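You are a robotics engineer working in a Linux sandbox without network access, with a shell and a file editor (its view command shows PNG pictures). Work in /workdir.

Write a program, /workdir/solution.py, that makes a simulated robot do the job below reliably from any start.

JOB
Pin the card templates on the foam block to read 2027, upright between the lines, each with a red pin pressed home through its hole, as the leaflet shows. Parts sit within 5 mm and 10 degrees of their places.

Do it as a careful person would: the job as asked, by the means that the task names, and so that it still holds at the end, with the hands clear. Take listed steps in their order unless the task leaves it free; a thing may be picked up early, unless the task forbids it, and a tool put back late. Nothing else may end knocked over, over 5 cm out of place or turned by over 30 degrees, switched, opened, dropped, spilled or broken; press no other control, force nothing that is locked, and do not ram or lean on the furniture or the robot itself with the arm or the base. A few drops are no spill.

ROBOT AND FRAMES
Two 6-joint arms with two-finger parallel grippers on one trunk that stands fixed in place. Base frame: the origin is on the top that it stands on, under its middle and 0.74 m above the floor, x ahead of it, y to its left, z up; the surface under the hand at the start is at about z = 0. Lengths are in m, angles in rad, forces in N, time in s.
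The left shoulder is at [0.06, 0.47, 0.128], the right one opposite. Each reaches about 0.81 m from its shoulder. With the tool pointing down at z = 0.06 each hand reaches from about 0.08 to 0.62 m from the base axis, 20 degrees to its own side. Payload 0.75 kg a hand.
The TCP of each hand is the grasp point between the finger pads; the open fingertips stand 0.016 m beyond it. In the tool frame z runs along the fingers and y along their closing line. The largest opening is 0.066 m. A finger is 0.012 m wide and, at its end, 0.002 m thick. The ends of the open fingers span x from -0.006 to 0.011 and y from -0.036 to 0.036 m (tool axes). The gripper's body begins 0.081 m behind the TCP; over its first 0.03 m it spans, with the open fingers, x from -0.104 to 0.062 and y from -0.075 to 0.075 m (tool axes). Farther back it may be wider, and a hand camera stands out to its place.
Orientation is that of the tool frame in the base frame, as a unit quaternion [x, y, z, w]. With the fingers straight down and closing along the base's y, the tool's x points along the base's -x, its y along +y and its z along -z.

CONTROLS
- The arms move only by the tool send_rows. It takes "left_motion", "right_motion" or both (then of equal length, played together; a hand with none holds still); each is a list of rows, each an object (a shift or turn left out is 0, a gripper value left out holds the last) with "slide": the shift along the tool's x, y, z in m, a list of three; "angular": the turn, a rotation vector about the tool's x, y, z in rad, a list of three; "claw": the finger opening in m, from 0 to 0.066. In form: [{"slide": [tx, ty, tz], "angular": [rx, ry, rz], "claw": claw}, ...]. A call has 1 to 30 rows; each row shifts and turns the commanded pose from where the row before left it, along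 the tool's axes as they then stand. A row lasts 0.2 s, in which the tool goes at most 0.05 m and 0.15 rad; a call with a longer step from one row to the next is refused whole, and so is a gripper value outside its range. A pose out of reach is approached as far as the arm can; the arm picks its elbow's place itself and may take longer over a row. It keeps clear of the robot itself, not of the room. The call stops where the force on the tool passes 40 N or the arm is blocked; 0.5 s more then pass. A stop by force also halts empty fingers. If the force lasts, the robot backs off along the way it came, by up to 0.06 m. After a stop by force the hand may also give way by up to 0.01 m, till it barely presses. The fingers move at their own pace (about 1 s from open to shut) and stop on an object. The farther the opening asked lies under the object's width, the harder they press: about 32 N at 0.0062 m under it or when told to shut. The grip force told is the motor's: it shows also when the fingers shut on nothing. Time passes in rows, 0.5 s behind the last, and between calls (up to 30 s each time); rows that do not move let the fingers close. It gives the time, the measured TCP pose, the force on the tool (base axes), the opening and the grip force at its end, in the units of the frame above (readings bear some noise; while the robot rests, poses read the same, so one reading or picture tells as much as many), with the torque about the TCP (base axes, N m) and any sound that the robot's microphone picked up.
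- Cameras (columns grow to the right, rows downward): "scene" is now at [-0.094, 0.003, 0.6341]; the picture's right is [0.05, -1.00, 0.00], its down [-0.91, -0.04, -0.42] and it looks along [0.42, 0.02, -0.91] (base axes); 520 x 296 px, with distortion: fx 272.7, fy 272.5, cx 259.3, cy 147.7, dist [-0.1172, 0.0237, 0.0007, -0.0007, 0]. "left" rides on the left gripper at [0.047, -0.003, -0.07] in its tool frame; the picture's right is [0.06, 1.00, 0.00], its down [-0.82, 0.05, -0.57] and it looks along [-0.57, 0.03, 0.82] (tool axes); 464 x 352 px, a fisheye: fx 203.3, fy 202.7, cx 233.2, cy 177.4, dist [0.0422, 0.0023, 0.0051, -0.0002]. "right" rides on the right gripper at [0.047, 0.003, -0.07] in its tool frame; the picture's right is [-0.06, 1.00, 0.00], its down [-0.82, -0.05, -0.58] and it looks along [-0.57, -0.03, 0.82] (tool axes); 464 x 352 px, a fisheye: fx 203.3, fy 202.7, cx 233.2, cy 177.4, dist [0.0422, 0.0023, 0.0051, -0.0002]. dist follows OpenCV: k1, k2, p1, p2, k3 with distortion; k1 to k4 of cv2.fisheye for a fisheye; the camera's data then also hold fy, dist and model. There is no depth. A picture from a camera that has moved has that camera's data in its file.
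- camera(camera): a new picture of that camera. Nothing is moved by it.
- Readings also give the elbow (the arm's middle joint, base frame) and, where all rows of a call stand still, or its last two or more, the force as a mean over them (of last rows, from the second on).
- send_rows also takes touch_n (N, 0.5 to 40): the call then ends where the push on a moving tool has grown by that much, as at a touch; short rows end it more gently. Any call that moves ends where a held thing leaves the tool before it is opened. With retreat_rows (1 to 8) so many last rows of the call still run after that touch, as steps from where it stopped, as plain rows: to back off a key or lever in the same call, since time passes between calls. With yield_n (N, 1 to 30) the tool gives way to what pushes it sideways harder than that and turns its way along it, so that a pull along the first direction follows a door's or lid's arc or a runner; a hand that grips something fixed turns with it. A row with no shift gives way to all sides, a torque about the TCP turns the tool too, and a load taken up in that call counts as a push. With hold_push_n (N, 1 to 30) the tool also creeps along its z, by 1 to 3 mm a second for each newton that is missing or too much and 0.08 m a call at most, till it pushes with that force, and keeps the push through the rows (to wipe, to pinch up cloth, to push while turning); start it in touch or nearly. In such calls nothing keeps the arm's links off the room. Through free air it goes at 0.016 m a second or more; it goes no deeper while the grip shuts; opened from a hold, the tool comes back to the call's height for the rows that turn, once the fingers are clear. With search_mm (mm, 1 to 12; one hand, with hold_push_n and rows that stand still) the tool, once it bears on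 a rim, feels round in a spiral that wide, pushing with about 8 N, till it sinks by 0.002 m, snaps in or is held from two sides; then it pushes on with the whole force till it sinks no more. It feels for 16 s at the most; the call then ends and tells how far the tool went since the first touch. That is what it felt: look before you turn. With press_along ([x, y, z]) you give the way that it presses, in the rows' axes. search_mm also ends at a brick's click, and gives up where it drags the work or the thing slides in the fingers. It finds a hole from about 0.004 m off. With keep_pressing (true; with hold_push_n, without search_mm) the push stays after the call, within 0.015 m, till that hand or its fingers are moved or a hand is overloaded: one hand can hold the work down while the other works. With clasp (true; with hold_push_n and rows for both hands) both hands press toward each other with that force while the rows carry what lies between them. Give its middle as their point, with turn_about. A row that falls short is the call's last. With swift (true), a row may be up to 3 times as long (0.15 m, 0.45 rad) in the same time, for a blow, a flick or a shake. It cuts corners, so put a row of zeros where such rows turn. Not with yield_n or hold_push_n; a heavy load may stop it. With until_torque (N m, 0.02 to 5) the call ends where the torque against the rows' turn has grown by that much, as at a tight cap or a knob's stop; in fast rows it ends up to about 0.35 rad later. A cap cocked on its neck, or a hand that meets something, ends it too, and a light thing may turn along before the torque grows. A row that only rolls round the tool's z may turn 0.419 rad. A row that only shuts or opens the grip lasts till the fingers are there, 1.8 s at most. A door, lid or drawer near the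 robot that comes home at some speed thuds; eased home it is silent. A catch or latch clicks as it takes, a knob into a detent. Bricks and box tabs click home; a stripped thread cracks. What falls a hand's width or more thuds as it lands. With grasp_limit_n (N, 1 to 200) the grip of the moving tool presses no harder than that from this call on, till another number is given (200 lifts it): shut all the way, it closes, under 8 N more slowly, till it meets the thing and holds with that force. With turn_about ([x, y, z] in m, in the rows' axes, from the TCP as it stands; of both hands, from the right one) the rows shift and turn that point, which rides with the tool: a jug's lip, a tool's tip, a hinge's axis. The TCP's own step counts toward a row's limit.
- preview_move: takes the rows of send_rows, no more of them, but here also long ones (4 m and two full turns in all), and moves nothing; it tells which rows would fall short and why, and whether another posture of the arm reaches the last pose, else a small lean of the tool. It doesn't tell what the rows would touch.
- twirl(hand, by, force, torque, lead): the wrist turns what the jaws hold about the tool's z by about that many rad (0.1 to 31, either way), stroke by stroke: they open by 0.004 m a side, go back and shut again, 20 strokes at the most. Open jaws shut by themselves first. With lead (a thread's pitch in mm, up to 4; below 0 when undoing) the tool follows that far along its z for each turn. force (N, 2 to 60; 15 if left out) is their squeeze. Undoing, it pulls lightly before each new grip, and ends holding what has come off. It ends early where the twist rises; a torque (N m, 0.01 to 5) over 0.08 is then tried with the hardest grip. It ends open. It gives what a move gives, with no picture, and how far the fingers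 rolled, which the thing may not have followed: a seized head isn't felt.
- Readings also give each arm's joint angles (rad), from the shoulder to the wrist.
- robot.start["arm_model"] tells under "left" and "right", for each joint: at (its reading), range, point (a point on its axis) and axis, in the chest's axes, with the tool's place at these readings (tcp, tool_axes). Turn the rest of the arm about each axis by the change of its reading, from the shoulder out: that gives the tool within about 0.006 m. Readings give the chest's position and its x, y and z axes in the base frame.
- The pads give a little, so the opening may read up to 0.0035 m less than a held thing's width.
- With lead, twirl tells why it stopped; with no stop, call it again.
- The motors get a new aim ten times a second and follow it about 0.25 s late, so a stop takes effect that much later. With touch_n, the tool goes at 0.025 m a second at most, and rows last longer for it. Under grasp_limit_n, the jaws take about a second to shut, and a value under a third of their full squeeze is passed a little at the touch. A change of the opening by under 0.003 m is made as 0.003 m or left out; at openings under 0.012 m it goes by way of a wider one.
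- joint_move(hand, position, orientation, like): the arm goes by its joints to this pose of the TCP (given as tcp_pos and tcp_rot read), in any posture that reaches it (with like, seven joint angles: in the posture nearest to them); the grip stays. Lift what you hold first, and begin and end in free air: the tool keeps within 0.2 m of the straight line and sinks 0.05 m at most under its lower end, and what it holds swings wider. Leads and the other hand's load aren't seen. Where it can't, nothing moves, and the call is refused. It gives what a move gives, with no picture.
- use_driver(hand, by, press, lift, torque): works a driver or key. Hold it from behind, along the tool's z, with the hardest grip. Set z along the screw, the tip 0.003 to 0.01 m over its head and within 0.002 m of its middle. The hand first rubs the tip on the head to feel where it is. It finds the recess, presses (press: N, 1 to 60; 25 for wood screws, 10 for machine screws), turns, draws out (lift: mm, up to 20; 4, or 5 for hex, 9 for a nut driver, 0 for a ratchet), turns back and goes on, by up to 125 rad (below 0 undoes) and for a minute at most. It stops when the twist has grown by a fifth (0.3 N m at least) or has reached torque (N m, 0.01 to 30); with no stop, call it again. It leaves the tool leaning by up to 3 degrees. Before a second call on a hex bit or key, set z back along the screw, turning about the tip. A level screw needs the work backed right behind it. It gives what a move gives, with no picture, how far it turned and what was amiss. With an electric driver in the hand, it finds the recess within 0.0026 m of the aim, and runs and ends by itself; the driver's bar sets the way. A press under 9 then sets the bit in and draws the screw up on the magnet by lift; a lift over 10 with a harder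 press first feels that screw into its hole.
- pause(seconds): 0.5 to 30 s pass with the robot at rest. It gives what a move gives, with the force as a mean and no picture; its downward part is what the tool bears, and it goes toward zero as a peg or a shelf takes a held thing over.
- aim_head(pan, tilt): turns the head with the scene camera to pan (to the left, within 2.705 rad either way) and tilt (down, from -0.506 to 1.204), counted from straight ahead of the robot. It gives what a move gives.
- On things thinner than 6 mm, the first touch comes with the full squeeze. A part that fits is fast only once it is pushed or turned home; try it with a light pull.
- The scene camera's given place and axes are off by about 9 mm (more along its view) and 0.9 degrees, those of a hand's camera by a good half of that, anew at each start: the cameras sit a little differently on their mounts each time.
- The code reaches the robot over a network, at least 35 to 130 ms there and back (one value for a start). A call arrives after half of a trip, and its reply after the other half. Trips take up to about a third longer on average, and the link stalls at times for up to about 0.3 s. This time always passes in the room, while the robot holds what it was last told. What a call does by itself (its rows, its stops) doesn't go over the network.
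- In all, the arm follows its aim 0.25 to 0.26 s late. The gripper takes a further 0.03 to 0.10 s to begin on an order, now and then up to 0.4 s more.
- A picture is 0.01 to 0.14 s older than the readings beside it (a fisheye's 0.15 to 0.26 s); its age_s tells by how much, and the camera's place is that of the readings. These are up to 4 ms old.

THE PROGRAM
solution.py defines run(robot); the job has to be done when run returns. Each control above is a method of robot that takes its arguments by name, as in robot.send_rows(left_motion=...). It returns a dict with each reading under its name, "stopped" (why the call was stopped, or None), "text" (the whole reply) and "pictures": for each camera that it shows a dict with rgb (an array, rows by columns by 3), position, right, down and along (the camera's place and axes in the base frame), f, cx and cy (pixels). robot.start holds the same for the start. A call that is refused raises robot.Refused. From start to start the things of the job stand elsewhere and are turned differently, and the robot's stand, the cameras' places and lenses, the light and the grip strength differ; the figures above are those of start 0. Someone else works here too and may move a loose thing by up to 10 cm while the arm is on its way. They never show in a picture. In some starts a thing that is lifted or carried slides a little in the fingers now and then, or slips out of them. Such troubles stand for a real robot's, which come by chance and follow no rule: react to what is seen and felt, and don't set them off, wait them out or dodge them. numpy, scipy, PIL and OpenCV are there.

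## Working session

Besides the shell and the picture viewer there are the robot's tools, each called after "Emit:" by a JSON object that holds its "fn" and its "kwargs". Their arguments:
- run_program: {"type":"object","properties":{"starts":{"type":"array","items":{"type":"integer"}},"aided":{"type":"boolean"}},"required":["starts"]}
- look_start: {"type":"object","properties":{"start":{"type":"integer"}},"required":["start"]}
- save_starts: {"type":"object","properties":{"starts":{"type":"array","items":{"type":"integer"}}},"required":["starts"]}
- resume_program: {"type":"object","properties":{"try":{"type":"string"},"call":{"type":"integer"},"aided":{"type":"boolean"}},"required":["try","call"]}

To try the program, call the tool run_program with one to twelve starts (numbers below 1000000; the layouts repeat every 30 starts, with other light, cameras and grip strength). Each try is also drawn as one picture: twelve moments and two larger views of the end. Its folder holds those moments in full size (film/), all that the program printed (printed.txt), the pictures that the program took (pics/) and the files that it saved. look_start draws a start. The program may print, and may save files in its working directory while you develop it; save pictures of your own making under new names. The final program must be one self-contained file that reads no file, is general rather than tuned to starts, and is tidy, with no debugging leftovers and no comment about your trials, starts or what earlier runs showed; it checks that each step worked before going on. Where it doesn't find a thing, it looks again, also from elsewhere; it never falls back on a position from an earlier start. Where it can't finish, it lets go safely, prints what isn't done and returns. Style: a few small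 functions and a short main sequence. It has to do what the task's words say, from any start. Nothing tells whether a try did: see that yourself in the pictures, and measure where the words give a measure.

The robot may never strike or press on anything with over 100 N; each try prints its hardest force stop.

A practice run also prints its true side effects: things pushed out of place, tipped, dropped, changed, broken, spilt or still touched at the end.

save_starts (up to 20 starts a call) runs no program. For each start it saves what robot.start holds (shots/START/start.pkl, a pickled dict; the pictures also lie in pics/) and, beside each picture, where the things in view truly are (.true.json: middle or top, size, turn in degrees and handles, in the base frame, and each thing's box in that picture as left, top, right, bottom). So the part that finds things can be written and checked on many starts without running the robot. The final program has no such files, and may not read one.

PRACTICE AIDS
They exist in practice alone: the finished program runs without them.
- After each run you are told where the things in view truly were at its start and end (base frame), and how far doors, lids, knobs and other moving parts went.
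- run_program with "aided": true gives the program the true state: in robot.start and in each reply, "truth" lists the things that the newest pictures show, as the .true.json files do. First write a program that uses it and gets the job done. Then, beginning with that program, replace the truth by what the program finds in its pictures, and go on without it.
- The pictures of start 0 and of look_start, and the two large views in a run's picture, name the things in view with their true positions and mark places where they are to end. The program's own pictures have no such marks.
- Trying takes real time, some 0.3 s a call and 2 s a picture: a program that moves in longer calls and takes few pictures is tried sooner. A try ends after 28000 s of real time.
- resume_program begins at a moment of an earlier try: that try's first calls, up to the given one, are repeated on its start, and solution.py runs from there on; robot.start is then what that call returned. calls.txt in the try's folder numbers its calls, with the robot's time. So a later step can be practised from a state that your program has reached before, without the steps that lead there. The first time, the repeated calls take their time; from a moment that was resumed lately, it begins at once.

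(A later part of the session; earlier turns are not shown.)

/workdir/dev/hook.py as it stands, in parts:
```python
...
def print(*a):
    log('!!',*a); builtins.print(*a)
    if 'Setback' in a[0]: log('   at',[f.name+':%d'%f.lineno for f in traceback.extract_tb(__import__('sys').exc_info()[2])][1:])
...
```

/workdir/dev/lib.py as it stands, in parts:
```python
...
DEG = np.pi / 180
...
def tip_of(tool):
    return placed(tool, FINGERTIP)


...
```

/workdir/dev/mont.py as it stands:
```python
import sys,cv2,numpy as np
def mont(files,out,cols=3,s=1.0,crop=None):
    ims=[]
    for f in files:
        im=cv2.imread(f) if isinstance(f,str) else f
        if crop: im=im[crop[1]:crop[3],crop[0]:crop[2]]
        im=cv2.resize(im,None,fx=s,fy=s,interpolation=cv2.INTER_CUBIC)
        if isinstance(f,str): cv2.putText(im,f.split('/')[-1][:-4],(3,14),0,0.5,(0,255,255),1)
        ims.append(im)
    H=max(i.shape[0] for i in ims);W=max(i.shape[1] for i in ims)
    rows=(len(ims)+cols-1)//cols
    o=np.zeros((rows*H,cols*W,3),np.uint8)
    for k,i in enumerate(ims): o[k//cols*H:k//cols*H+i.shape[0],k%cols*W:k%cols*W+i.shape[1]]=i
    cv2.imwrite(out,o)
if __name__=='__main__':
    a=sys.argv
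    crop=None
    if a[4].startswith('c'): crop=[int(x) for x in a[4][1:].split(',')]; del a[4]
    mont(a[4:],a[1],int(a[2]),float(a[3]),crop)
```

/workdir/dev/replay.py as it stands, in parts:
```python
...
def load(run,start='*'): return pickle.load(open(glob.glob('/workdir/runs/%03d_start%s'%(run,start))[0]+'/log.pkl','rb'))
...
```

```bash
cd /workdir; head -60 runs/025_start15/log.txt | cut -c1-200; python3 - <<'E'
import pickle,numpy as np,sys
sys.path.insert(0,'dev')
from lib import *
np.set_printoptions(precision=1,suppress=True,linewidth=200)
S=pickle.load(open(f'runs/025_start15/sends.pkl','rb'))
for r in S:
    if 48<=r['n']<=66: print(r['n'],r['side'],tip_of(r['pose']),r['F'],r['joints']/DEG,(r['aim']-r['joints'])/DEG,'%.1f'%r['opening'],r['load'],r['text'])
E
```

```text
    v0 h Foam m=0.91 (186.3 1.8 53.0 | 0.0 0.0 -0.2) cam [-0.  -0.4  0. ] [-1.1  0.2 -5.7]
    v1 r Fingers m=0.74 (238.8 -99.2 138.0 | 178.1 9.6 -20.1) cam [0. 0. 0.] [0. 0. 0.]
    v2 r Foam m=0.82 (186.3 1.8 53.0 | 0.0 0.0 -0.2) cam [-2.8  3.4 -2.3] [12.7  4.1 -5.5]
    v3 l Fingers m=0.99 (227.3 105.4 135.4 | -178.8 9.6 18.9) cam [0. 0. 0.] [0. 0. 0.]
    v4 l Foam m=0.88 (186.3 1.8 53.0 | 0.0 0.0 -0.2) cam [ 1.   1.4 -3. ] [10.3 -0.3 -8.7]
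SLOT 0 call 13 t 28
    v5 h Foam m=0.91 (186.3 1.8 53.0 | 0.0 0.0 -0.2) cam [-0.  -0.3  0. ] [-1.1 -0.1 -5.5]
    v6 l 2 m=1.00 (298.4 182.4 13.0 | -0.0 1.9 -0.2) cam [0. 0. 0.] [0. 0. 0.]
    v6 l 2 m=1.00 (301.9 183.0 18.0 | 0.0 0.0 -0.3) cam [ 0.1 -1.7 -0.2] [-0.2  0.2  6.7]
  found card (115.0 181.6 -35.0 | 0.0 0.0 -0.2)
  pick left 2 w 44 h0 l20 call 19
    v7 l 2 m=1.00 (301.9 183.2 17.9 | -0.0 0.0 -0.1) cam [ 0.3 -0.2  0.1] [-0.1 -0.3  1.1]
    v8 l 2 m=1.00 (301.7 183.2 17.9 | -0.0 0.0 -0.2) cam [ 0.1 -0.1  0. ] [ 0.2 -0.1  0. ]
    v9 l 2 m=0.98 (301.9 183.1 18.0 | -0.0 0.0 -0.2) cam [ 0.1  0.  -0. ] [-0.3  0.2 -0.4]
    v10 l 2 m=0.99 (301.7 183.2 17.8 | -0.0 0.0 -0.2) cam [ 0. -0.  0.] [ 0.1 -0.   0.3]
  miss [-0.   0.5 -0.1] F [-0.1  1.3  1.6]
  grip 43.0 7.6
    v11 l 2 m=0.83 (299.6 185.1 36.5 | 0.0 0.9 -1.1) cam [0. 0. 0.] [0. 0. 0.]
  place tilt 0 h0 l19 call 33
    v12 l Foam m=0.71 (186.3 1.8 53.0 | 0.0 0.0 -0.2) cam [ 0.   0.5 -0.2] [-1.   0.3 -2.2]
    v12 l 2 m=0.91 (191.8 99.8 101.5 | 0.1 -0.6 -0.5) cam [0. 0. 0.] [0. 0. 0.]
    v13 l Foam m=0.64 (186.3 1.8 53.0 | 0.0 0.0 -0.2) cam [-0.   0.   0.1] [ 0.2  0.3 -0.1]
    v13 l 2 m=0.87 (192.5 92.7 73.7 | -0.3 0.0 0.4) cam [0. 0. 0.] [0. 0. 0.]
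    v14 l Foam m=0.63 (186.3 1.8 53.0 | 0.0 0.0 -0.2) cam [-0.   0.1  0.1] [ 0.   0.1 -0.4]
    v14 l 2 m=0.72 (187.0 96.7 61.2 | -0.0 -0.1 -0.5) cam [0. 0. 0.] [0. 0. 0.]
    v15 l Foam m=0.73 (186.3 1.8 53.0 | 0.0 0.0 -0.2) cam [-0.   0.1 -0.1] [ 0.2 -0.4  0.2]
    v15 l 2 m=0.97 (186.7 96.5 53.0 | -0.0 0.0 0.3) cam [ 0.  -0.1 -0. ] [-0.1 -0.1  0.2]
 RESULT card 0 [0.1 0.2] yaw 0.5 True
    v16 h Foam m=0.82 (186.3 1.8 53.0 | 0.0 0.0 -0.2) cam [-0.  -0.4  0. ] [-1.3  0.  -5.8]
    v17 r Pin m=0.85 (204.6 -254.1 13.4 | 0.0 0.0 0.0) cam [-0.1 -0.5  0.1] [1.2 0.1 4.2]
  found Pin (19.1 -255.8 -39.6 | 0.0 0.0 0.2)
  pick right Pin w 11.5 h-25 l29 call 54
    v18 r Pin m=0.84 (205.0 -254.4 13.4 | 0.0 0.0 -25.0) cam [-0.7 -0.2  0.2] [-1.3 -0.2 -0.1]
    v19 r Pin m=0.96 (205.4 -254.2 13.3 | 0.0 0.0 -25.0) cam [-0.1 -0.5  0.2] [-0.6  0.3  0.8]
  #62 stops so far: 1, the hardest at 44 N stopped in row 7 (right hand): the force on the tool passed its limit at 44 N (the readings are from after the stop); the commanded pose is now the measured 
!! Setback at digit 1: stopped in row 7 (right hand): the force on the tool passed its limit at 44 N (the readings are from after the stop); the commanded pose is now the measured one.
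   at ['g:1263', 'pin_card:1156', 'take_pin:1079', 'take_standing_pin:1058', 'g:1263', 'pick:869', 'descend:628', 'slide:603', 'drive:1324', 'drive:596', 'send:1253', 'send:587']
  #63 stops so far: 1, the hardest at 44 N
  #64 stops so far: 1, the hardest at 44 N
  #65 stops so far: 1, the hardest at 44 N
    v20 h Foam m=0.82 (186.3 1.9 53.0 | 0.0 0.0 -0.2) cam [-0.  -0.3  0. ] [-1.   0.1 -5.6]
  #68 stops so far: 1, the hardest at 44 N
    v21 r Foam m=0.74 (186.3 1.9 53.0 | 0.0 0.0 -0.2) cam [-2.8  1.9 -2.2] [11.7 -4.8  0.5]
  #70 stops so far: 1, the hardest at 44 N
  #71 stops so far: 1, the hardest at 44 N
    v22 l Foam m=0.82 (186.3 1.9 53.0 | 0.0 0.0 -0.2) cam [ 0.7  0.1 -2.9] [ 9.1  1.1 -3.8]
SLOT 0 call 72 t 108
  #73 stops so far: 1, the hardest at 44 N
    v23 h Foam m=0.83 (186.3 1.9 53.0 | 0.0 0.0 -0.2) cam [-0.  -0.4  0. ] [-1.1  0.1 -5.7]
  #76 stops so far: 1, the hardest at 44 N
  #77 stops so far: 1, the hardest at 44 N
    v24 l Foam m=0.75 (186.3 1.9 53.0 | 0.0 0.0 -0.2) cam [ 0.1 -0.  -0.3] [ 0.5 -0.3  0.3]
    v24 l 2 m=0.99 (186.2 96.7 52.0 | 0.1 1.2 0.1) cam [0. 0. 0.] [0. 0. 0.]
    v24 l 2 m=0.99 (186.7 96.8 53.1 | 0.0 0.0 0.2) cam [ 0.1 -0.4 -0. ] [-0.6 -0.4  1. ]
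  found card (0.1 94.9 0.1 | 0.0 0.0 0.4)
     true two [181  95  54] -89 0; nought [191 182  19] -90 0; two [191 258  19] -90 0; seven [295 258  19] -90 0; block [181   0  32] -90 0
 RESULT card 0 [0.1 0.3] yaw 0.4 True
  #79 stops so far: 1, the hardest at 44 N
    v25 h Foam m=0.82 (186.3 1.9 53.0 | 0.0 0.0 -0.2) cam [-0.  -0.4  0. ] [-1.2  0.1 -5.7]
  #82 stops so far: 1, the hardest at 44 N
48 left [198.9  96.5 100.3] [-0.4  0.2 -2.7] [  62.2   15.1   92.9   18.5   80.6 -118.7] [ 0.1 -0.8 -0.7  0.2  0.3  0.1] 49.9 None None
49 left [250.1 337.7 174.6] [ 2.1 -2.5  2.3] [  36.9  -27.8  123.3    1.4   82.2 -139.8] [-0.2 -0.1  0.2 -0.5  0.4 -0.3] 65.9 None None
52 right [ 208.9 -267.8   96.5] [0.5 0.2 2. ] [  42.   -13.6  128.8   15.8   72.5 -127.6] [0.1 0.5 0.3 0.1 0.2 0.3] 65.9 None None
53 right [ 209.3 -267.4   81.6] [0.8 0.7 2. ] [  41.6  -12.9  131.4   16.8   68.4 -127.9] [-0.2  0.7  0.2 -0.   0.3 -0. ] 65.9 None None
55 right [ 209.6 -268.3   99.9] [-0.1  0.7 -3.6] [  41.5  -14.8  130.    16.6   71.3 -127.1] [-0.2 -0.1 -0.7 -0.2  0.5  0.2] 65.9 None None
56 right [ 212.2 -250.8   99.4] [ 0.1 -0.2  1.7] [  36.8  -13.4  131.    26.1   69.2 -133.5] [-0.   0.4  0.3 -0.1  0.1  0.4] 22.2 None None
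57 right [ 205.5 -245.1   72.8] [-2.2 -3.3 -0.3] [  38.6   -5.8  129.9   26.5   69.3 -131.5] [ 0.2  0.5 -0.5 -0.   0.3  0.2] 22.2 None None
59 right [ 207.8 -249.4   52.6] [0.9 0.8 2.2] [  37.1   -3.4  131.9   27.6   65.6 -135.1] [-0.3  0.6  0.4  0.1  0.1 -0.3] 22.2 None None
61 right [ 206.4 -249.2   47.2] [-0.8 -1.8 18.5] [  36.6   -2.9  133.    28.8   64.2 -136.9] [-0.1  1.4  0.8 -0.6 -0.9 -0.2] 21.8 None None
62 right [ 206.7 -248.6   47.2] [ 0.2 -2.8  6.1] [  35.9   -2.9  133.4   29.9   64.  -138.8] [-0.2  3.1  1.9 -1.2 -3.1 -0.5] 21.9 None stopped in row 7 (right hand): the force on the tool passed its limit at 44 N (the readings are from after the stop); the commanded pose is now the measured one
63 right [ 206.6 -249.1   85.8] [-0.1 -1.6 -3.8] [  35.8   -7.9  129.9   28.3   71.6 -134.4] [ 0.  -0.7 -0.4 -0.1  0.2  0.2] 22.2 None None
64 right [ 208.9 -249.    99.8] [ 1.1 -0.7 -2.4] [  35.8  -11.4  129.8   27.9   71.7 -133.9] [ 0.  -0.6 -0.4  0.3  0.  -0.3] 22.2 None None
65 right [ 247.4 -339.2  169.5] [-1.5  0.3 -3.3] [  35.8  -30.   126.6    0.1   80.1 -146.6] [-0.5 -0.2 -0.7 -0.1  0.1 -0.9] 65.8 None None
```

View /workdir/runs/025_start15/film.png

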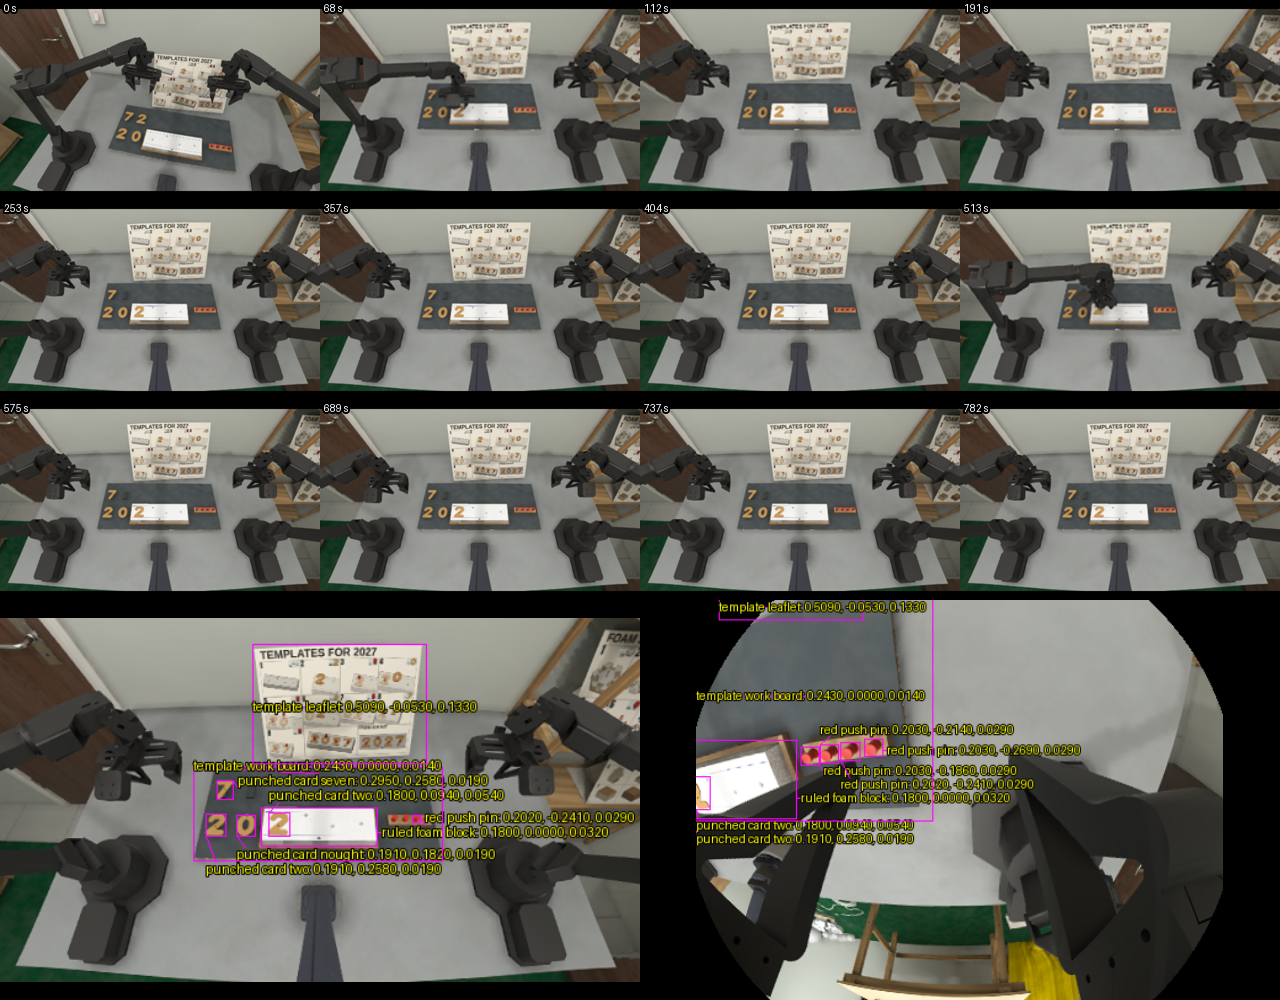

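```bash
cd /workdir; python3 dev/mont.py v/a.png 2 0.7 runs/025_start15/v016.jpg runs/025_start15/v017.jpg runs/025_start15/v018.jpg runs/025_start15/v019.jpg; grep -h "found Pin" runs/02[2-5]*/log.txt | awk '{print $4}' | sort -n | tr '\n' ' '
```

```text
-273.6 -271.6 -270.2 -270.1 -270.1 -269.3 -269.0 -266.4 -265.8 -263.3 -262.3 -262.2 -258.5 -258.2 -256.3 -256.1 -256.0 -255.8 -255.7 -255.2 -255.1 -254.4 -254.2 -254.1 -253.4 -253.2 -253.1 -246.2 -245.6 -244.9 -244.8 -244.3 -244.3 -242.6 -242.4 -242.2 -242.1 -242.0 -241.0 -235.2 -234.0 -231.8 -218.4 -218.0 -217.0 -216.2 -215.9 -214.6 -214.3 -214.0 -206.6 -204.6 -189.7 -188.4 -188.0 -187.9 -187.8 -187.6 -187.5 -187.3 -187.1 -186.5 -184.7 -179.1 28.1 95.1 
```

View /workdir/v/a.png

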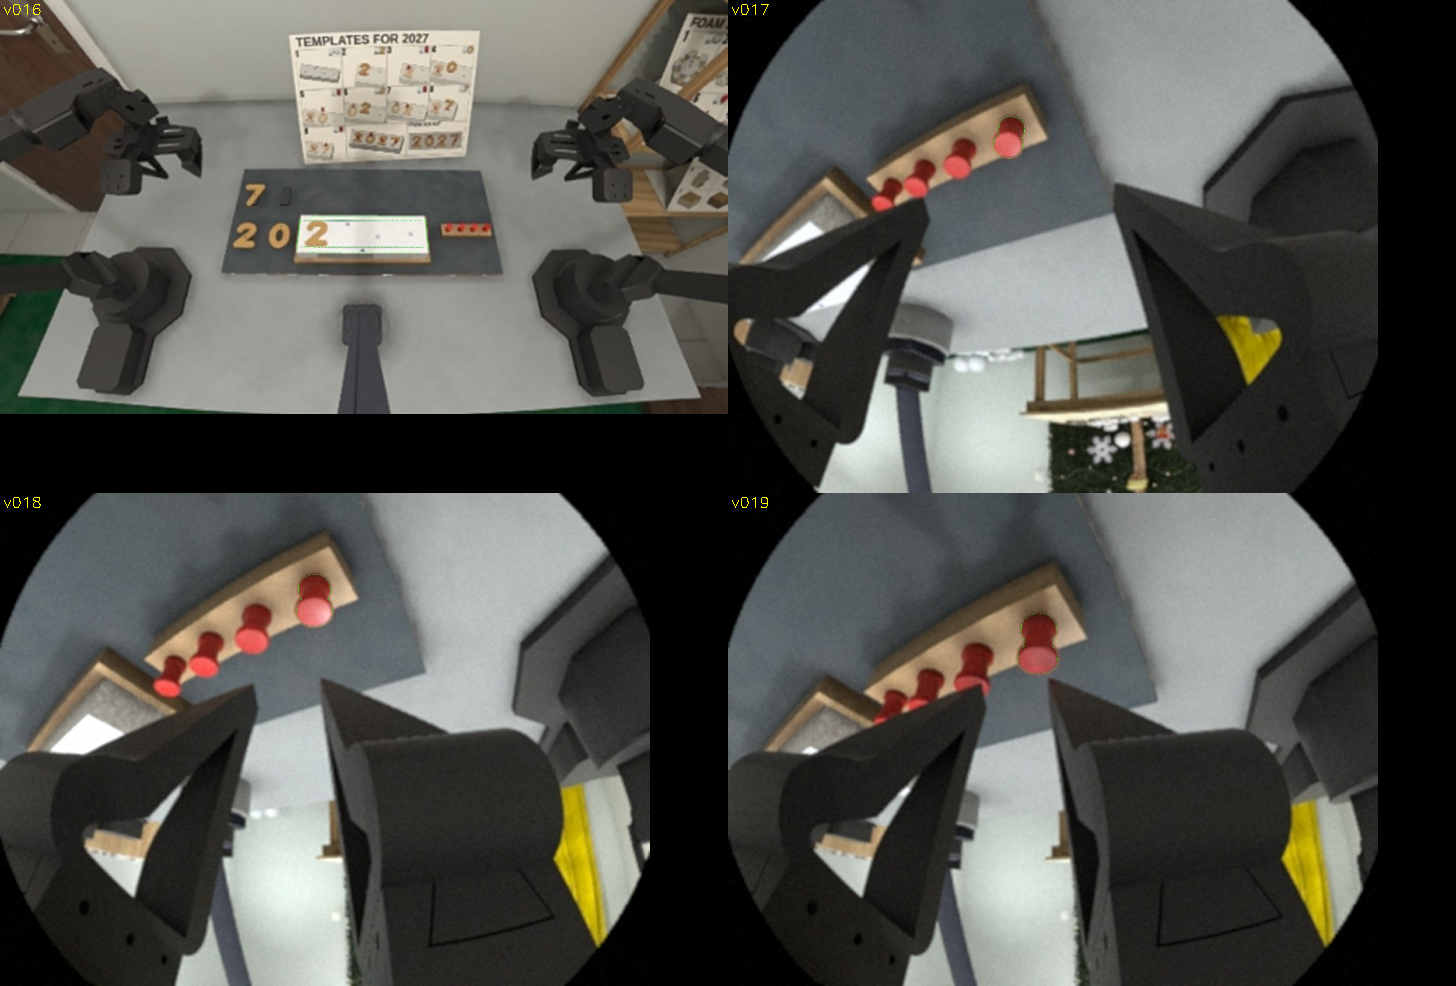

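```bash
cd /workdir; head -50 runs/025_start16/log.txt | cut -c1-200; echo ...; grep -nE "!!|INJECT|at \[|found|true|pick|miss|grip" runs/025_start16/log.txt | cut -c1-200 | tail -60
```

```text
    v0 h Foam m=0.56 (137.2 9.6 53.0 | -0.0 -0.0 -0.3) cam [ 0.3  0.1 -0. ] [-0.2 -1.3  1.8]
    v1 r Fingers m=0.97 (180.5 -104.1 135.0 | 178.9 9.1 -19.2) cam [0. 0. 0.] [0. 0. 0.]
    v2 r Foam m=0.46 NONE (137.2 9.6 53.0 | -0.0 -0.0 -0.3) cam [0. 0. 0.] [0. 0. 0.]
!! Setback at digit 1: the block is not seen where it should be.
   at ['orient:856', 'expect:431']
    v3 h Foam m=0.56 (137.3 9.5 53.0 | -0.0 -0.0 -0.3) cam [ 0.3  0.1 -0. ] [-0.3 -1.2  1.6]
    v4 r Foam m=0.48 NONE (137.3 9.5 53.0 | -0.0 -0.0 -0.3) cam [0. 0. 0.] [0. 0. 0.]
!! Setback at digit 1: the block is not seen where it should be.
   at ['orient:856', 'expect:431']
    v5 h Foam m=0.56 (137.3 9.5 53.0 | -0.0 -0.0 -0.3) cam [ 0.3  0.1 -0. ] [-0.3 -1.2  1.6]
    v6 r Foam m=0.47 NONE (137.3 9.5 53.0 | -0.0 -0.0 -0.3) cam [0. 0. 0.] [0. 0. 0.]
!! Setback at digit 1: the block is not seen where it should be.
   at ['orient:856', 'expect:431']
    v7 h Foam m=0.56 (137.4 9.5 53.0 | -0.0 -0.0 -0.3) cam [ 0.3  0.1 -0. ] [-0.3 -1.2  1.6]
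    v8 r Foam m=0.42 NONE (137.4 9.5 53.0 | -0.0 -0.0 -0.3) cam [0. 0. 0.] [0. 0. 0.]
!! Setback at digit 1: the block is not seen where it should be.
   at ['orient:856', 'expect:431']
    v9 h Foam m=0.56 (137.3 9.5 53.0 | -0.0 -0.0 -0.3) cam [ 0.3  0.1 -0. ] [-0.3 -1.3  1.6]
    v10 r Foam m=0.46 NONE (137.3 9.5 53.0 | -0.0 -0.0 -0.3) cam [0. 0. 0.] [0. 0. 0.]
!! Setback at digit 1: the block is not seen where it should be.
   at ['orient:856', 'expect:431']
    v11 h Foam m=0.56 (137.3 9.5 53.0 | -0.0 -0.0 -0.3) cam [ 0.3  0.1 -0. ] [-0.3 -1.2  1.6]
    v12 r Foam m=0.59 (137.3 9.5 53.0 | -0.0 -0.0 -0.3) cam [ 3.2  3.  -2.4] [ 4.7  8.8 -3.3]
    v13 l Fingers m=1.00 (155.1 117.7 138.3 | -179.2 9.1 18.7) cam [0. 0. 0.] [0. 0. 0.]
    v14 l Foam m=0.78 (137.3 9.5 53.0 | -0.0 -0.0 -0.3) cam [ 0.1 -1.7 -3.4] [ 8.9 -7.5 -6.3]
SLOT 0 call 38 t 75
    v15 h Foam m=0.56 (137.3 9.5 53.0 | -0.0 -0.0 -0.3) cam [ 0.3  0.1 -0. ] [-0.3 -1.2  1.6]
    v16 l 2 m=1.00 (251.3 180.3 15.2 | -0.4 2.4 -0.3) cam [0. 0. 0.] [0. 0. 0.]
    v16 l 2 m=0.99 (254.2 184.1 18.0 | -0.0 0.0 -0.8) cam [ 0.2 -1.4 -0.5] [-0.1  2.5  3.5]
  found card (116.0 175.2 -35.0 | 0.0 0.0 -0.5)
     true two [245 182  19] -90 0; nought [141 182  19] -90 0; two [141 258  19] -90 0; seven [245 258  19] -90 0; block [131   0  32] -90 0
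  pick left 2 w 44 h0 l20 call 44
    v17 l 2 m=1.00 (254.8 184.1 18.0 | -0.0 0.0 -0.9) cam [ 0.5 -0.7 -0. ] [-0.5 -1.6  1.6]
    v18 l 2 m=0.99 (254.8 184.3 17.9 | -0.0 0.0 -0.9) cam [ 0.2 -0.   0. ] [-0.1 -0.1  0.1]
    v19 l 2 m=0.96 (254.7 184.2 17.9 | -0.0 0.0 -0.9) cam [ 0.1 -0.1  0. ] [0.1 0.1 0.3]
    v20 l 2 m=0.97 (254.4 184.2 17.9 | -0.0 0.0 -0.8) cam [0. 0. 0.] [ 0.1  0.2 -0.3]
  miss [-0.7  0.3  0.2] F [ 1.5 -0.4  2. ]
  grip 43.0 8.1
    v21 l 2 m=0.97 (253.0 184.7 36.4 | 0.2 1.1 -1.4) cam [0. 0. 0.] [0. 0. 0.]
  place tilt 0 h0 l18 call 58
INJECT card at [ 51.8 112.3  45.2] call 61
!! Setback at digit 1: injected drop.
   at ['g:1263', 'lay_card:994', 'g:1263', 'place_card:963', 'travel:618', 'drive:1323']
    v22 h Foam m=0.56 (137.3 9.4 53.0 | -0.0 -0.0 -0.3) cam [ 0.3  0.1 -0. ] [-0.2 -1.1  1.6]
    v23 r Foam m=0.43 NONE (137.3 9.4 53.0 | -0.0 -0.0 -0.3) cam [0. 0. 0.] [0. 0. 0.]
!! Setback at digit 1: the block is not seen where it should be.
   at ['orient:856', 'expect:431']
    v24 h Foam m=0.56 (137.3 9.4 53.0 | -0.0 -0.0 -0.3) cam [ 0.3  0.1 -0. ] [-0.2 -1.1  1.6]
    v25 r Foam m=0.57 (137.3 9.4 53.0 | -0.0 -0.0 -0.3) cam [ 2.5  3.3 -2.1] [ 4.6 10.4 -5.6]
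    v26 l Foam m=0.87 (137.3 9.4 53.0 | -0.0 -0.0 -0.3) cam [ 0.4 -1.4 -3.5] [ 8.5 -7.8 -8.3]
...
16:!! Setback at digit 1: the block is not seen where it should be.
17:   at ['orient:856', 'expect:431']
20:!! Setback at digit 1: the block is not seen where it should be.
21:   at ['orient:856', 'expect:431']
30:  found card (116.0 175.2 -35.0 | 0.0 0.0 -0.5)
31:     true two [245 182  19] -90 0; nought [141 182  19] -90 0; two [141 258  19] -90 0; seven [245 258  19] -90 0; block [131   0  32] -90 0
32:  pick left 2 w 44 h0 l20 call 44
37:  miss [-0.7  0.3  0.2] F [ 1.5 -0.4  2. ]
38:  grip 43.0 8.1
41:INJECT card at [ 51.8 112.3  45.2] call 61
42:!! Setback at digit 1: injected drop.
43:   at ['g:1263', 'lay_card:994', 'g:1263', 'place_card:963', 'travel:618', 'drive:1323']
46:!! Setback at digit 1: the block is not seen where it should be.
47:   at ['orient:856', 'expect:431']
55:  found card (10.1 250.4 -35.0 | 0.0 0.0 -0.4)
56:     true two [211 148  19] -92 15; nought [141 182  19] -90 0; two [141 258  19] -90 0; seven [245 258  19] -90 0; block [131   0  32] -90 0
57:  pick left 2 w 44 h0 l20 call 82
62:  miss [-0.   0.   0.7] F [ 1.5 -0.3  2. ]
63:  grip 43.0 7.6
66:INJECT card at [ 31.8 143.2  51.4] call 99
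67:!! Setback at digit 1: injected drop.
68:   at ['g:1263', 'lay_card:994', 'g:1263', 'place_card:963', 'travel:618', 'drive:1323']
75:  found card (78.4 138.5 -37.5 | -9.1 12.7 -3.5)
76:     true two [211 148  19] -92 15; nought [141 182  19] -90 0; two [150 197  21] -91 0; seven [245 258  19] -90 0; block [131   0  32] -90 0
77:  pick left 2 w 44 h178 l9 call 115
82:  miss [ 2.5 -1.2 10.1] F [-2.8 10.  36.6]
83:!! Setback at digit 1: the left hand has no proper hold.
84:   at ['g:1263', 'lay_card:989', 'lift:899', 'g:1263', 'pick:871', 'g:1263', 'grip:640', 'check_grip:645']
91:  found card (75.7 144.4 -41.5 | -13.4 12.8 -5.5)
92:     true two [210 147  19] -93 16; nought [141 182  19] -90 0; two [150 197  21] -91 0; seven [245 258  19] -90 0; block [131   0  32] -90 0
93:  pick left 2 w 14 h130 l21 call 146
98:  miss [-0.4 -0.8  1. ] F [ 0.4 -0.1  1.5]
99:  grip 13.6 8.8
106:  found card (102.6 -4.1 -42.0 | 0.0 0.0 -1.7)
107:     true two [234  -2  12] -91 0; nought [141 182  19] -90 0; two [150 197  21] -91 0; seven [245 258  19] -90 0; block [131   0  32] -90 0
108:  pick left 2 w 44 h-2 l7 call 177
113:  miss [0.9 0.1 2.2] F [ 2.9 -3.4  8.9]
114:!! Setback at digit 1: the left hand has no proper hold.
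115:   at ['g:1263', 'lay_card:989', 'lift:899', 'g:1263', 'pick:871', 'g:1263', 'grip:640', 'check_grip:645']
123:  found card (83.3 2.0 -42.1 | -0.0 0.0 -81.1)
124:     true two [213   8  12] -171 0; nought [141 182  19] -90 0; two [150 197  21] -91 0; seven [245 258  19] -90 0; block [131   0  32] -90 0
125:  pick left 2 w 14 h8 l34 call 207
130:  miss [ 0.  -0.5  4.1] F [1.5 1.  7.5]
131:  grip 13.3 8.5
146:  found Pin (26.9 -273.6 -39.4 | 0.0 0.0 0.3)
147:     true pin [ 153 -186   29] -90 0; pin [ 153 -214   29] -90 0; pin [ 153 -242   29] -90 0; pin [ 153 -270   29] -90 0; block [131   0  32] -90 0
148:  pick right Pin w 11.5 h-25 l29 call 242
153:  miss [ 1.4 -0.1  1.1] F [0.7 1.4 2.7]
154:  grip 10.9 33.2
197:!! Setback at digit 2: no loose 0 is in sight.
198:   at ['g:1263', 'lay_card:982', 'g:1263', 'find_card:952']
201:!! Setback at digit 2: the block is not seen where it should be.
202:   at ['orient:856', 'expect:431']
205:!! Setback at digit 2: the block is not seen where it should be.
206:   at ['orient:856', 'expect:431']
209:!! Setback at digit 2: the block is not seen where it should be.
210:   at ['orient:856', 'expect:431']
225:!! Setback at digit 2: no loose 0 is in sight.
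226:   at ['g:1263', 'lay_card:982', 'g:1263', 'find_card:952']
227:!! Not done: the digits 0, 2, 7 are not pinned.
```

```bash
cd /workdir; grep -vE "^    v" runs/025_start19/log.txt | cut -c1-220 | head -90
```

```text
SLOT 0 call 13 t 30
  found card (117.4 175.1 -35.2 | 0.0 0.0 -0.2)
  pick left 2 w 44 h0 l20 call 19
  miss [-0.6  0.3  0.1] F [ 0.7 -0.8  1.5]
  grip 43.0 9.2
  inhand shift (1.5 0.1 1.0 | 0.2 0.1 0.2) 43.0
  place tilt 0 h0 l19 call 33
INJECT card at [ 37.7 102.5  45.4] call 36
!! Setback at digit 1: injected drop.
   at ['g:1263', 'lay_card:994', 'g:1263', 'place_card:963', 'travel:618', 'drive:1323']
SLOT 0 call 46 t 80
  found card (80.1 150.6 -43.1 | 9.8 2.5 -3.2)
     true two [214 151  16] -93 10; nought [141 182  19] -90 0; two [141 258  19] -90 0; seven [245 258  19] -90 0; block [131   0  32] -90 0
  pick left 2 w 14 h-48 l35 call 52
  miss [0.2 0.8 1.1] F [ 2.  -4.2  7.2]
  grip 13.3 10.0
  place tilt 0 h-44 l25 call 66
INJECT card at [ 65.6 129.6  48.2] call 69
!! Setback at digit 1: injected drop.
   at ['g:1263', 'lay_card:994', 'g:1263', 'place_card:963', 'travel:618', 'drive:1323']
SLOT 0 call 79 t 132
  found card (84.8 139.9 -42.1 | 0.0 0.0 -2.5)
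     true two [213 147  12] -92 0; nought [141 182  19] -90 0; two [141 258  19] -90 0; seven [245 258  19] -90 0; block [131   0  32] -90 0
  pick left 2 w 14 h-47 l27 call 85
  miss [0.8 0.2 2.4] F [ 2.2 -3.2  9.5]
  grip 13.3 8.5
  inhand shift (2.2 -1.1 -0.3 | 0.4 -1.5 1.2) 13.3
  place tilt 0 h-46 l27 call 99
 RESULT card 0 [-1.   0.6] yaw 2.5 True
  found Pin (22.7 -270.1 -39.4 | 0.0 0.0 0.1)
     true pin [ 153 -186   29] -90 0; pin [ 153 -214   29] -90 0; pin [ 153 -242   29] -90 0; pin [ 153 -270   29] -90 0; block [131   0  32] -90 0
  pick right Pin w 11.5 h-25 l29 call 120
  miss [-0.4 -1.9 -0.2] F [-0.8  1.5  2.1]
  grip 11.0 26.0
INJECT pin at [ 9.5 82.6 38.7] call 137
!! Setback at digit 1: injected drop.
   at ['g:1263', 'pin_card:1161', 'insert_pin:1144', 'travel:618', 'drive:1323']
SLOT 0 call 148 t 240
  found card (-1.2 88.1 -0.6 | 0.0 0.0 2.7)
     true two [130  95  54] -87 0; nought [141 182  19] -90 0; two [141 258  19] -90 0; seven [245 258  19] -90 0; block [131   0  32] -90 0
 RESULT card 0 [-1.2 -6.7] yaw 2.7 False
  pick left 2 w 14 h-42 l20 call 154
  miss [1.1 0.2 2.5] F [ 0.8 -1.2  4.5]
  grip 13.3 7.4
  place tilt 0 h-44 l19 call 167
 RESULT card 0 [-0.5  1.4] yaw -0.1 True
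  found LyingPin (7.3 45.6 0.5 | 0.0 -0.0 -4.8)
     true pin [ 153 -186   29] -90 0; pin [ 153 -214   29] -90 0; pin [ 153 -242   29] -90 0; pin [145  45  59] -94 90; block [131   1  32] -90 0
  pick left LyingPin w 12 h-4 l19 call 187
  miss [-0.3 -0.3  0.8] F [ 1.7 -0.5  2.3]
  grip 11.0 26.2
  set_down left pin (100.0 -60.0 -42.0 | 0.0 0.0 90.0) call 200
  found Pin (22.8 -242.1 -39.5 | 0.0 -0.0 0.1)
     true pin [ 153 -186   29] -90 0; pin [ 153 -214   29] -90 0; pin [ 153 -242   29] -90 0; pin [237 -55  17] 0 90; block [131   1  32] -90 0
  pick right Pin w 11.5 h-25 l29 call 215
  miss [-1.3  0.2  1.1] F [0.8 1.7 2. ]
  grip 11.3 26.3
  two-view (-2.0 -0.7 -1.4 | -1.4 -0.1 -0.0) tip [-2.9  2.8  9.7] tilt 1.5 [0]
  two-view (-0.3 0.3 0.1 | 1.2 1.2 0.0) tip [-1.4  2.3  6. ] tilt 1.0 [0]
  two-view (0.4 0.3 -0.2 | 0.9 -1.8 0.0) tip [0.8 1.  2.5] tilt 1.1 [0]
  push h-34 l28 [1.  0.6 0.2] 3:[ 1.2 -0.6 -2. ]2 6:-5.6/3 8:-6.7/0 10:-7.2/5 11:-8.0/7 12:-8.7/7 13:-9.0/7 14:-12.7/6* 15:-16.3/11 0:[  1.4  -1.9 -13.5]-0 True
 RESULT pin 0 [ -0.1  -0.1 -13.3] m 0.89
SLOT 1 call 259 t 397
  found card (9.8 180.0 -35.0 | 0.0 -0.0 -0.8)
     true two [131  95  54] -89 0; nought [141 182  19] -90 0; two [141 258  19] -90 0; seven [245 258  19] -90 0; block [131  -1  32] -90 0
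  pick left 0 w 14 h-26 l20 call 267
  miss [0.5 0.2 2.6] F [ 1.7  1.8 10.4]
  grip 12.9 7.6
  inhand shift (-0.1 1.9 -0.7 | 0.9 1.8 -3.0) 12.9
  place tilt 0 h-22 l17 call 281
 RESULT card 1 [1.4 0.4] yaw 0.6 True
  found Pin (26.0 -217.0 -39.5 | 0.0 0.0 0.1)
     true pin [ 153 -186   29] -90 0; pin [ 153 -214   29] -90 0; pin [125  94  56] -105 0; pin [237 -55  17] 0 90; block [131  -1  32] -90 0
  pick right Pin w 11.5 h-25 l29 call 302
  miss [ 0.6 -0.4  1.3] F [0.3 1.  2.5]
  grip 11.3 25.7
  two-view (-2.9 -0.4 -2.0 | -0.7 -0.4 0.0) tip [-1.9  3.5 10.4] tilt 0.9 [1]
  two-view (-0.3 -0.0 -0.4 | -0.3 -0.8 0.0) tip [-0.1  0.4  4.2] tilt 1.6 [1]
  two-view (-0.1 0.1 0.1 | 0.1 0.7 0.0) tip [-0.1  0.3  3.8] tilt 1.2 [1]
  push h-34 l30 [ 1.2 -0.1  1.2] 3:[ 1.3 -1.  -2.6]2 6:-9.1/5 8:-15.4/9 0:[  1.8  -0.9 -14.9]8 True
!! Setback at digit 2: the pin is not seen where it should be.
   at ['g:1263', 'pin_card:1163', 'expect:431']
SLOT 1 call 350 t 528
  found card (1.1 29.7 -0.3 | 0.0 -0.0 0.7)
     true two [131  95  54] -88 0; nought [132  29  54] -89 0; two [141 258  19] -90 0; seven [245 258  19] -90 0; block [131  -1  32] -90 0
 RESULT card 1 [ 1.1 -1.6] yaw 0.7 False
  pick left 0 w 14 h-25 l19 call 356
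  miss [ 0.5 -0.1  2.6] F [ 1.3 -1.7  4.6]
  grip 12.9 8.0
  inhand shift (0.1 1.3 -1.0 | 0.1 1.6 -1.6) 12.9
```

```bash
cd /workdir; grep -nE "^    v|RESULT|!!|found|pick" runs/025_start19/log.txt | awk -F: '$1>=185 && $1<=330' | cut -c1-160 | grep -vE "Foam" | head -100
```

```text
185:    v86 l 0 m=0.94 (146.3 183.4 35.9 | 0.8 2.0 -5.5) cam [0. 0. 0.] [0. 0. 0.]
189:    v87 l 0 m=0.99 (147.6 34.2 96.6 | -0.9 -0.5 -2.2) cam [0. 0. 0.] [0. 0. 0.]
191:    v88 l 0 m=0.89 (142.3 31.5 71.9 | -0.4 0.5 -0.7) cam [0. 0. 0.] [0. 0. 0.]
193:    v89 l 0 m=1.00 (139.2 34.2 57.8 | -0.9 0.6 -1.2) cam [0. 0. 0.] [0. 0. 0.]
195:    v90 l 0 m=1.00 (140.1 33.7 52.9 | -0.0 0.0 0.5) cam [ 0.  -0.1  0. ] [-0.  -0.2  0.4]
196: RESULT card 1 [1.4 0.4] yaw 0.6 True
198:    v92 r Pin m=0.77 (164.3 -215.1 13.5 | 0.0 0.0 0.0) cam [-0.4 -0.3  0.2] [ 1.4 -0.3 -3.2]
199:  found Pin (26.0 -217.0 -39.5 | 0.0 0.0 0.1)
201:  pick right Pin w 11.5 h-25 l29 call 302
202:    v93 r Pin m=0.74 (164.5 -215.2 13.6 | -0.0 0.0 -25.0) cam [ 0.1 -0.4  0.3] [-0.1  0.5  0.5]
203:    v94 r Pin m=0.98 (164.3 -215.4 13.2 | 0.0 0.0 -25.0) cam [-0.1 -0.  -0.3] [ 0.5 -0.1  1.4]
204:    v95 r Pin m=0.96 (163.9 -215.4 13.0 | 0.0 0.0 -25.0) cam [-0.1 -0.  -0.2] [ 0.4 -0.2  0.8]
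205:    v96 r Pin m=0.99 (163.6 -215.3 12.8 | 0.0 0.0 -25.0) cam [-0.  -0.2 -0. ] [0.2 0.1 0.5]
212:    v100 r 0 m=0.92 (140.1 33.4 52.9 | -0.0 -0.0 0.6) cam [ 0.  0. -0.] [ 0.1 -0.1  0.1]
214:    v100 r Pin m=0.44 (161.5 35.3 65.8 | 0.2 0.6 -34.5) cam [0. 0. 0.] [0. 0. 0.]
215:    v100 r Needle m=0.92 (161.7 34.9 66.0 | -0.2 0.4 -34.5) cam [0. 0. 0.] [0. 0. 0.]
216:    v101 l Pin m=0.36 (159.9 36.1 63.4 | -0.6 -3.9 -34.5) cam [0. 0. 0.] [0. 0. 0.]
217:    v101 l Needle m=0.94 (158.8 36.9 63.4 | -0.8 -0.2 -34.5) cam [0. 0. 0.] [0. 0. 0.]
220:    v102 r 0 m=0.82 (140.1 33.5 52.9 | -0.0 -0.0 0.2) cam [ 0.  0. -0.] [ 0. -0.  0.]
222:    v102 r Pin m=0.40 (162.5 32.5 59.4 | -0.7 0.8 -34.5) cam [0. 0. 0.] [0. 0. 0.]
223:    v102 r Needle m=0.79 (163.3 32.1 59.8 | -0.3 0.4 -34.5) cam [0. 0. 0.] [0. 0. 0.]
224:    v103 l Pin m=0.48 (161.8 33.0 57.3 | -1.0 -4.8 -34.4) cam [0. 0. 0.] [0. 0. 0.]
225:    v103 l Needle m=1.00 (160.6 33.8 57.2 | -1.3 -1.0 -34.4) cam [0. 0. 0.] [0. 0. 0.]
228:    v104 r 0 m=0.83 (140.1 33.5 52.9 | -0.0 -0.0 0.2) cam [ 0. -0. -0.] [ 0.  -0.   0.1]
230:    v104 r Pin m=0.41 (162.5 32.2 58.8 | -0.8 0.4 -34.4) cam [0. 0. 0.] [0. 0. 0.]
231:    v104 r Needle m=0.92 (163.3 31.9 59.1 | -0.2 -0.0 -34.4) cam [0. 0. 0.] [0. 0. 0.]
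232:    v105 l Pin m=0.40 (161.7 32.9 56.8 | -1.0 -3.9 -34.4) cam [0. 0. 0.] [0. 0. 0.]
233:    v105 l Needle m=1.00 (160.6 33.7 56.8 | -1.2 -0.3 -34.4) cam [0. 0. 0.] [0. 0. 0.]
237:    v106 l Pin m=0.17 NONE (160.7 33.4 41.0 | 0.0 0.0 0.0) cam [0. 0. 0.] [0. 0. 0.]
238:!! Setback at digit 2: the pin is not seen where it should be.
246:    v111 l 0 m=1.00 (137.6 31.4 52.6 | 0.1 0.1 -179.4) cam [0. 0. 0.] [0. 0. 0.]
247:    v111 l 0 m=1.00 (137.6 31.4 52.7 | 0.0 0.0 -179.4) cam [ 0.  0. -0.] [ 0. -0.  0.]
248:  found card (1.1 29.7 -0.3 | 0.0 -0.0 0.7)
250: RESULT card 1 [ 1.1 -1.6] yaw 0.7 False
251:  pick left 0 w 14 h-25 l19 call 356
252:    v112 l 0 m=1.00 (137.3 31.4 52.7 | 0.0 -0.0 0.4) cam [-0.   0.3 -0. ] [ 0.2  0.1 -0.3]
253:    v113 l 0 m=1.00 (137.0 31.8 52.6 | -0.0 -0.0 0.5) cam [0.3 0.3 0.2] [ 0.2  0.4 -0.8]
254:    v114 l 0 m=1.00 (136.9 31.6 52.7 | -0.0 -0.0 -0.6) cam [-0.  -0.   0.2] [ 0.2  0.3 -0.4]
255:    v115 l 0 m=0.98 (137.0 30.9 52.0 | 0.0 -0.0 -0.1) cam [-0.3  0.  -0.1] [-0.  -0.4  2.5]
258:    v116 l 0 m=0.99 (135.4 33.4 67.2 | 0.5 1.9 -2.6) cam [0. 0. 0.] [0. 0. 0.]
262:    v117 l 0 m=0.99 (143.3 28.8 100.0 | -1.1 -0.2 -0.9) cam [0. 0. 0.] [0. 0. 0.]
264:    v118 l 0 m=0.90 (139.6 31.9 68.8 | 0.1 0.4 -0.9) cam [0. 0. 0.] [0. 0. 0.]
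266:    v119 l 0 m=0.94 (136.9 34.2 56.5 | 0.2 0.4 -0.9) cam [0. 0. 0.] [0. 0. 0.]
268:    v120 l 0 m=1.00 (137.0 33.7 52.9 | -0.0 -0.0 0.4) cam [-0.  -0.1  0. ] [ 0.  -0.3  0.5]
269: RESULT card 1 [0.5 0.7] yaw 0.5 True
272:    v122 l LyingPin m=0.84 (175.2 63.0 53.0 | 0.0 -0.0 110.0) cam [-0.  0.  0.] [-0.   0.2 -0.1]
273:  found LyingPin (38.6 61.4 -0.0 | 0.0 -0.0 110.1)
275:  pick right LyingPin w 11.5 h109 l35 call 389
276:    v123 r LyingPin m=0.73 (175.4 63.0 52.9 | 0.0 -0.0 110.7) cam [-0.1 -0.1  0.4] [-3.7 -0.2  3.2]
277:    v124 r LyingPin m=0.65 (176.1 63.1 53.1 | 0.0 -0.0 110.5) cam [ 0.3  0.6 -0.4] [ 0.6 -0.5 -1.3]
278:    v125 r LyingPin m=0.70 (176.6 62.7 53.1 | 0.0 -0.0 110.8) cam [-0.1 -0.1  0.2] [-1.1  0.3 -0.3]
279:    v126 r LyingPin m=0.65 (176.8 63.0 52.8 | 0.0 -0.0 110.7) cam [ 0.1 -0.2  0.1] [-0.5  0.2  1.7]
286:    v130 r 0 m=0.96 (136.9 36.0 52.9 | -0.0 -0.0 -0.2) cam [ 0.1 -0.2 -0.1] [ 1.4 -2.2  1.2]
288:    v130 r Pin m=0.54 (160.2 32.4 63.2 | -0.8 -1.5 -33.7) cam [0. 0. 0.] [0. 0. 0.]
289:    v130 r Needle m=0.00 NONE (160.2 32.4 63.2 | -0.8 -1.5 -33.7) cam [0. 0. 0.] [0. 0. 0.]
290:    v131 l Pin m=0.81 (159.6 32.7 63.3 | -0.5 -0.9 -33.7) cam [0. 0. 0.] [0. 0. 0.]
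291:    v131 l Needle m=0.00 NONE (159.6 32.7 63.3 | -0.5 -0.9 -33.7) cam [0. 0. 0.] [0. 0. 0.]
294:    v132 r 0 m=0.93 (136.8 35.7 52.9 | -0.0 -0.0 -0.3) cam [ 0.  -0.  -0.1] [ 0.8 -0.5  0.4]
296:    v132 r Pin m=0.55 (160.9 33.9 58.4 | -0.3 -1.8 -33.9) cam [0. 0. 0.] [0. 0. 0.]
297:    v132 r Needle m=0.03 NONE (160.9 33.9 58.4 | -0.3 -1.8 -33.9) cam [0. 0. 0.] [0. 0. 0.]
298:    v133 l Pin m=0.83 (159.5 34.8 58.4 | 0.1 -0.8 -33.9) cam [0. 0. 0.] [0. 0. 0.]
299:    v133 l Needle m=0.00 NONE (159.5 34.8 58.4 | 0.1 -0.8 -33.9) cam [0. 0. 0.] [0. 0. 0.]
302:    v134 r 0 m=0.95 (136.7 35.3 52.9 | -0.0 -0.0 -0.5) cam [ 0.  -0.  -0.1] [ 0.8 -0.7  0.5]
304:    v134 r Pin m=0.55 (160.0 33.8 56.7 | -0.0 -1.6 -34.2) cam [0. 0. 0.] [0. 0. 0.]
305:    v134 r Needle m=0.03 NONE (160.0 33.8 56.7 | -0.0 -1.6 -34.2) cam [0. 0. 0.] [0. 0. 0.]
306:    v135 l Pin m=0.88 (158.5 34.7 56.5 | 0.1 -1.0 -34.2) cam [0. 0. 0.] [0. 0. 0.]
307:    v135 l Needle m=0.00 NONE (158.5 34.7 56.5 | 0.1 -1.0 -34.2) cam [0. 0. 0.] [0. 0. 0.]
311:    v136 l Pin m=0.92 (157.3 33.4 42.0 | -0.1 -0.2 0.0) cam [-0. -0.  0.] [0.  0.1 0.1]
312:!! Setback at digit 2: the pin is not home yet.
320:    v141 l 0 m=0.94 (135.9 34.3 52.5 | 0.1 0.1 -179.2) cam [0. 0. 0.] [0. 0. 0.]
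321:    v141 l 0 m=0.94 (136.0 34.3 52.6 | -0.0 0.0 -179.2) cam [ 0.  0. -0.] [ 0.  -0.   0.1]
322:  found card (0.3 31.4 -0.4 | 0.0 -0.0 1.0)
324: RESULT card 1 [0.3 0.3] yaw 1.0 True
327:    v143 l Pin m=0.80 (156.0 30.9 41.9 | 0.0 -0.0 -0.0) cam [-0.  0.  0.] [ 0.  0. -0.]
328:  found Pin (20.4 28.1 -11.1 | 0.0 -0.0 0.2)
330:  pick right Pin w 11.5 h-25 l29 call 451
```

```bash
cd /workdir; python3 dev/mont.py v/a.png 2 0.7 runs/025_start16/v000.jpg runs/025_start16/v002.jpg runs/025_start16/v012.jpg runs/025_start16/v028.jpg
```

```text
(no output)
```

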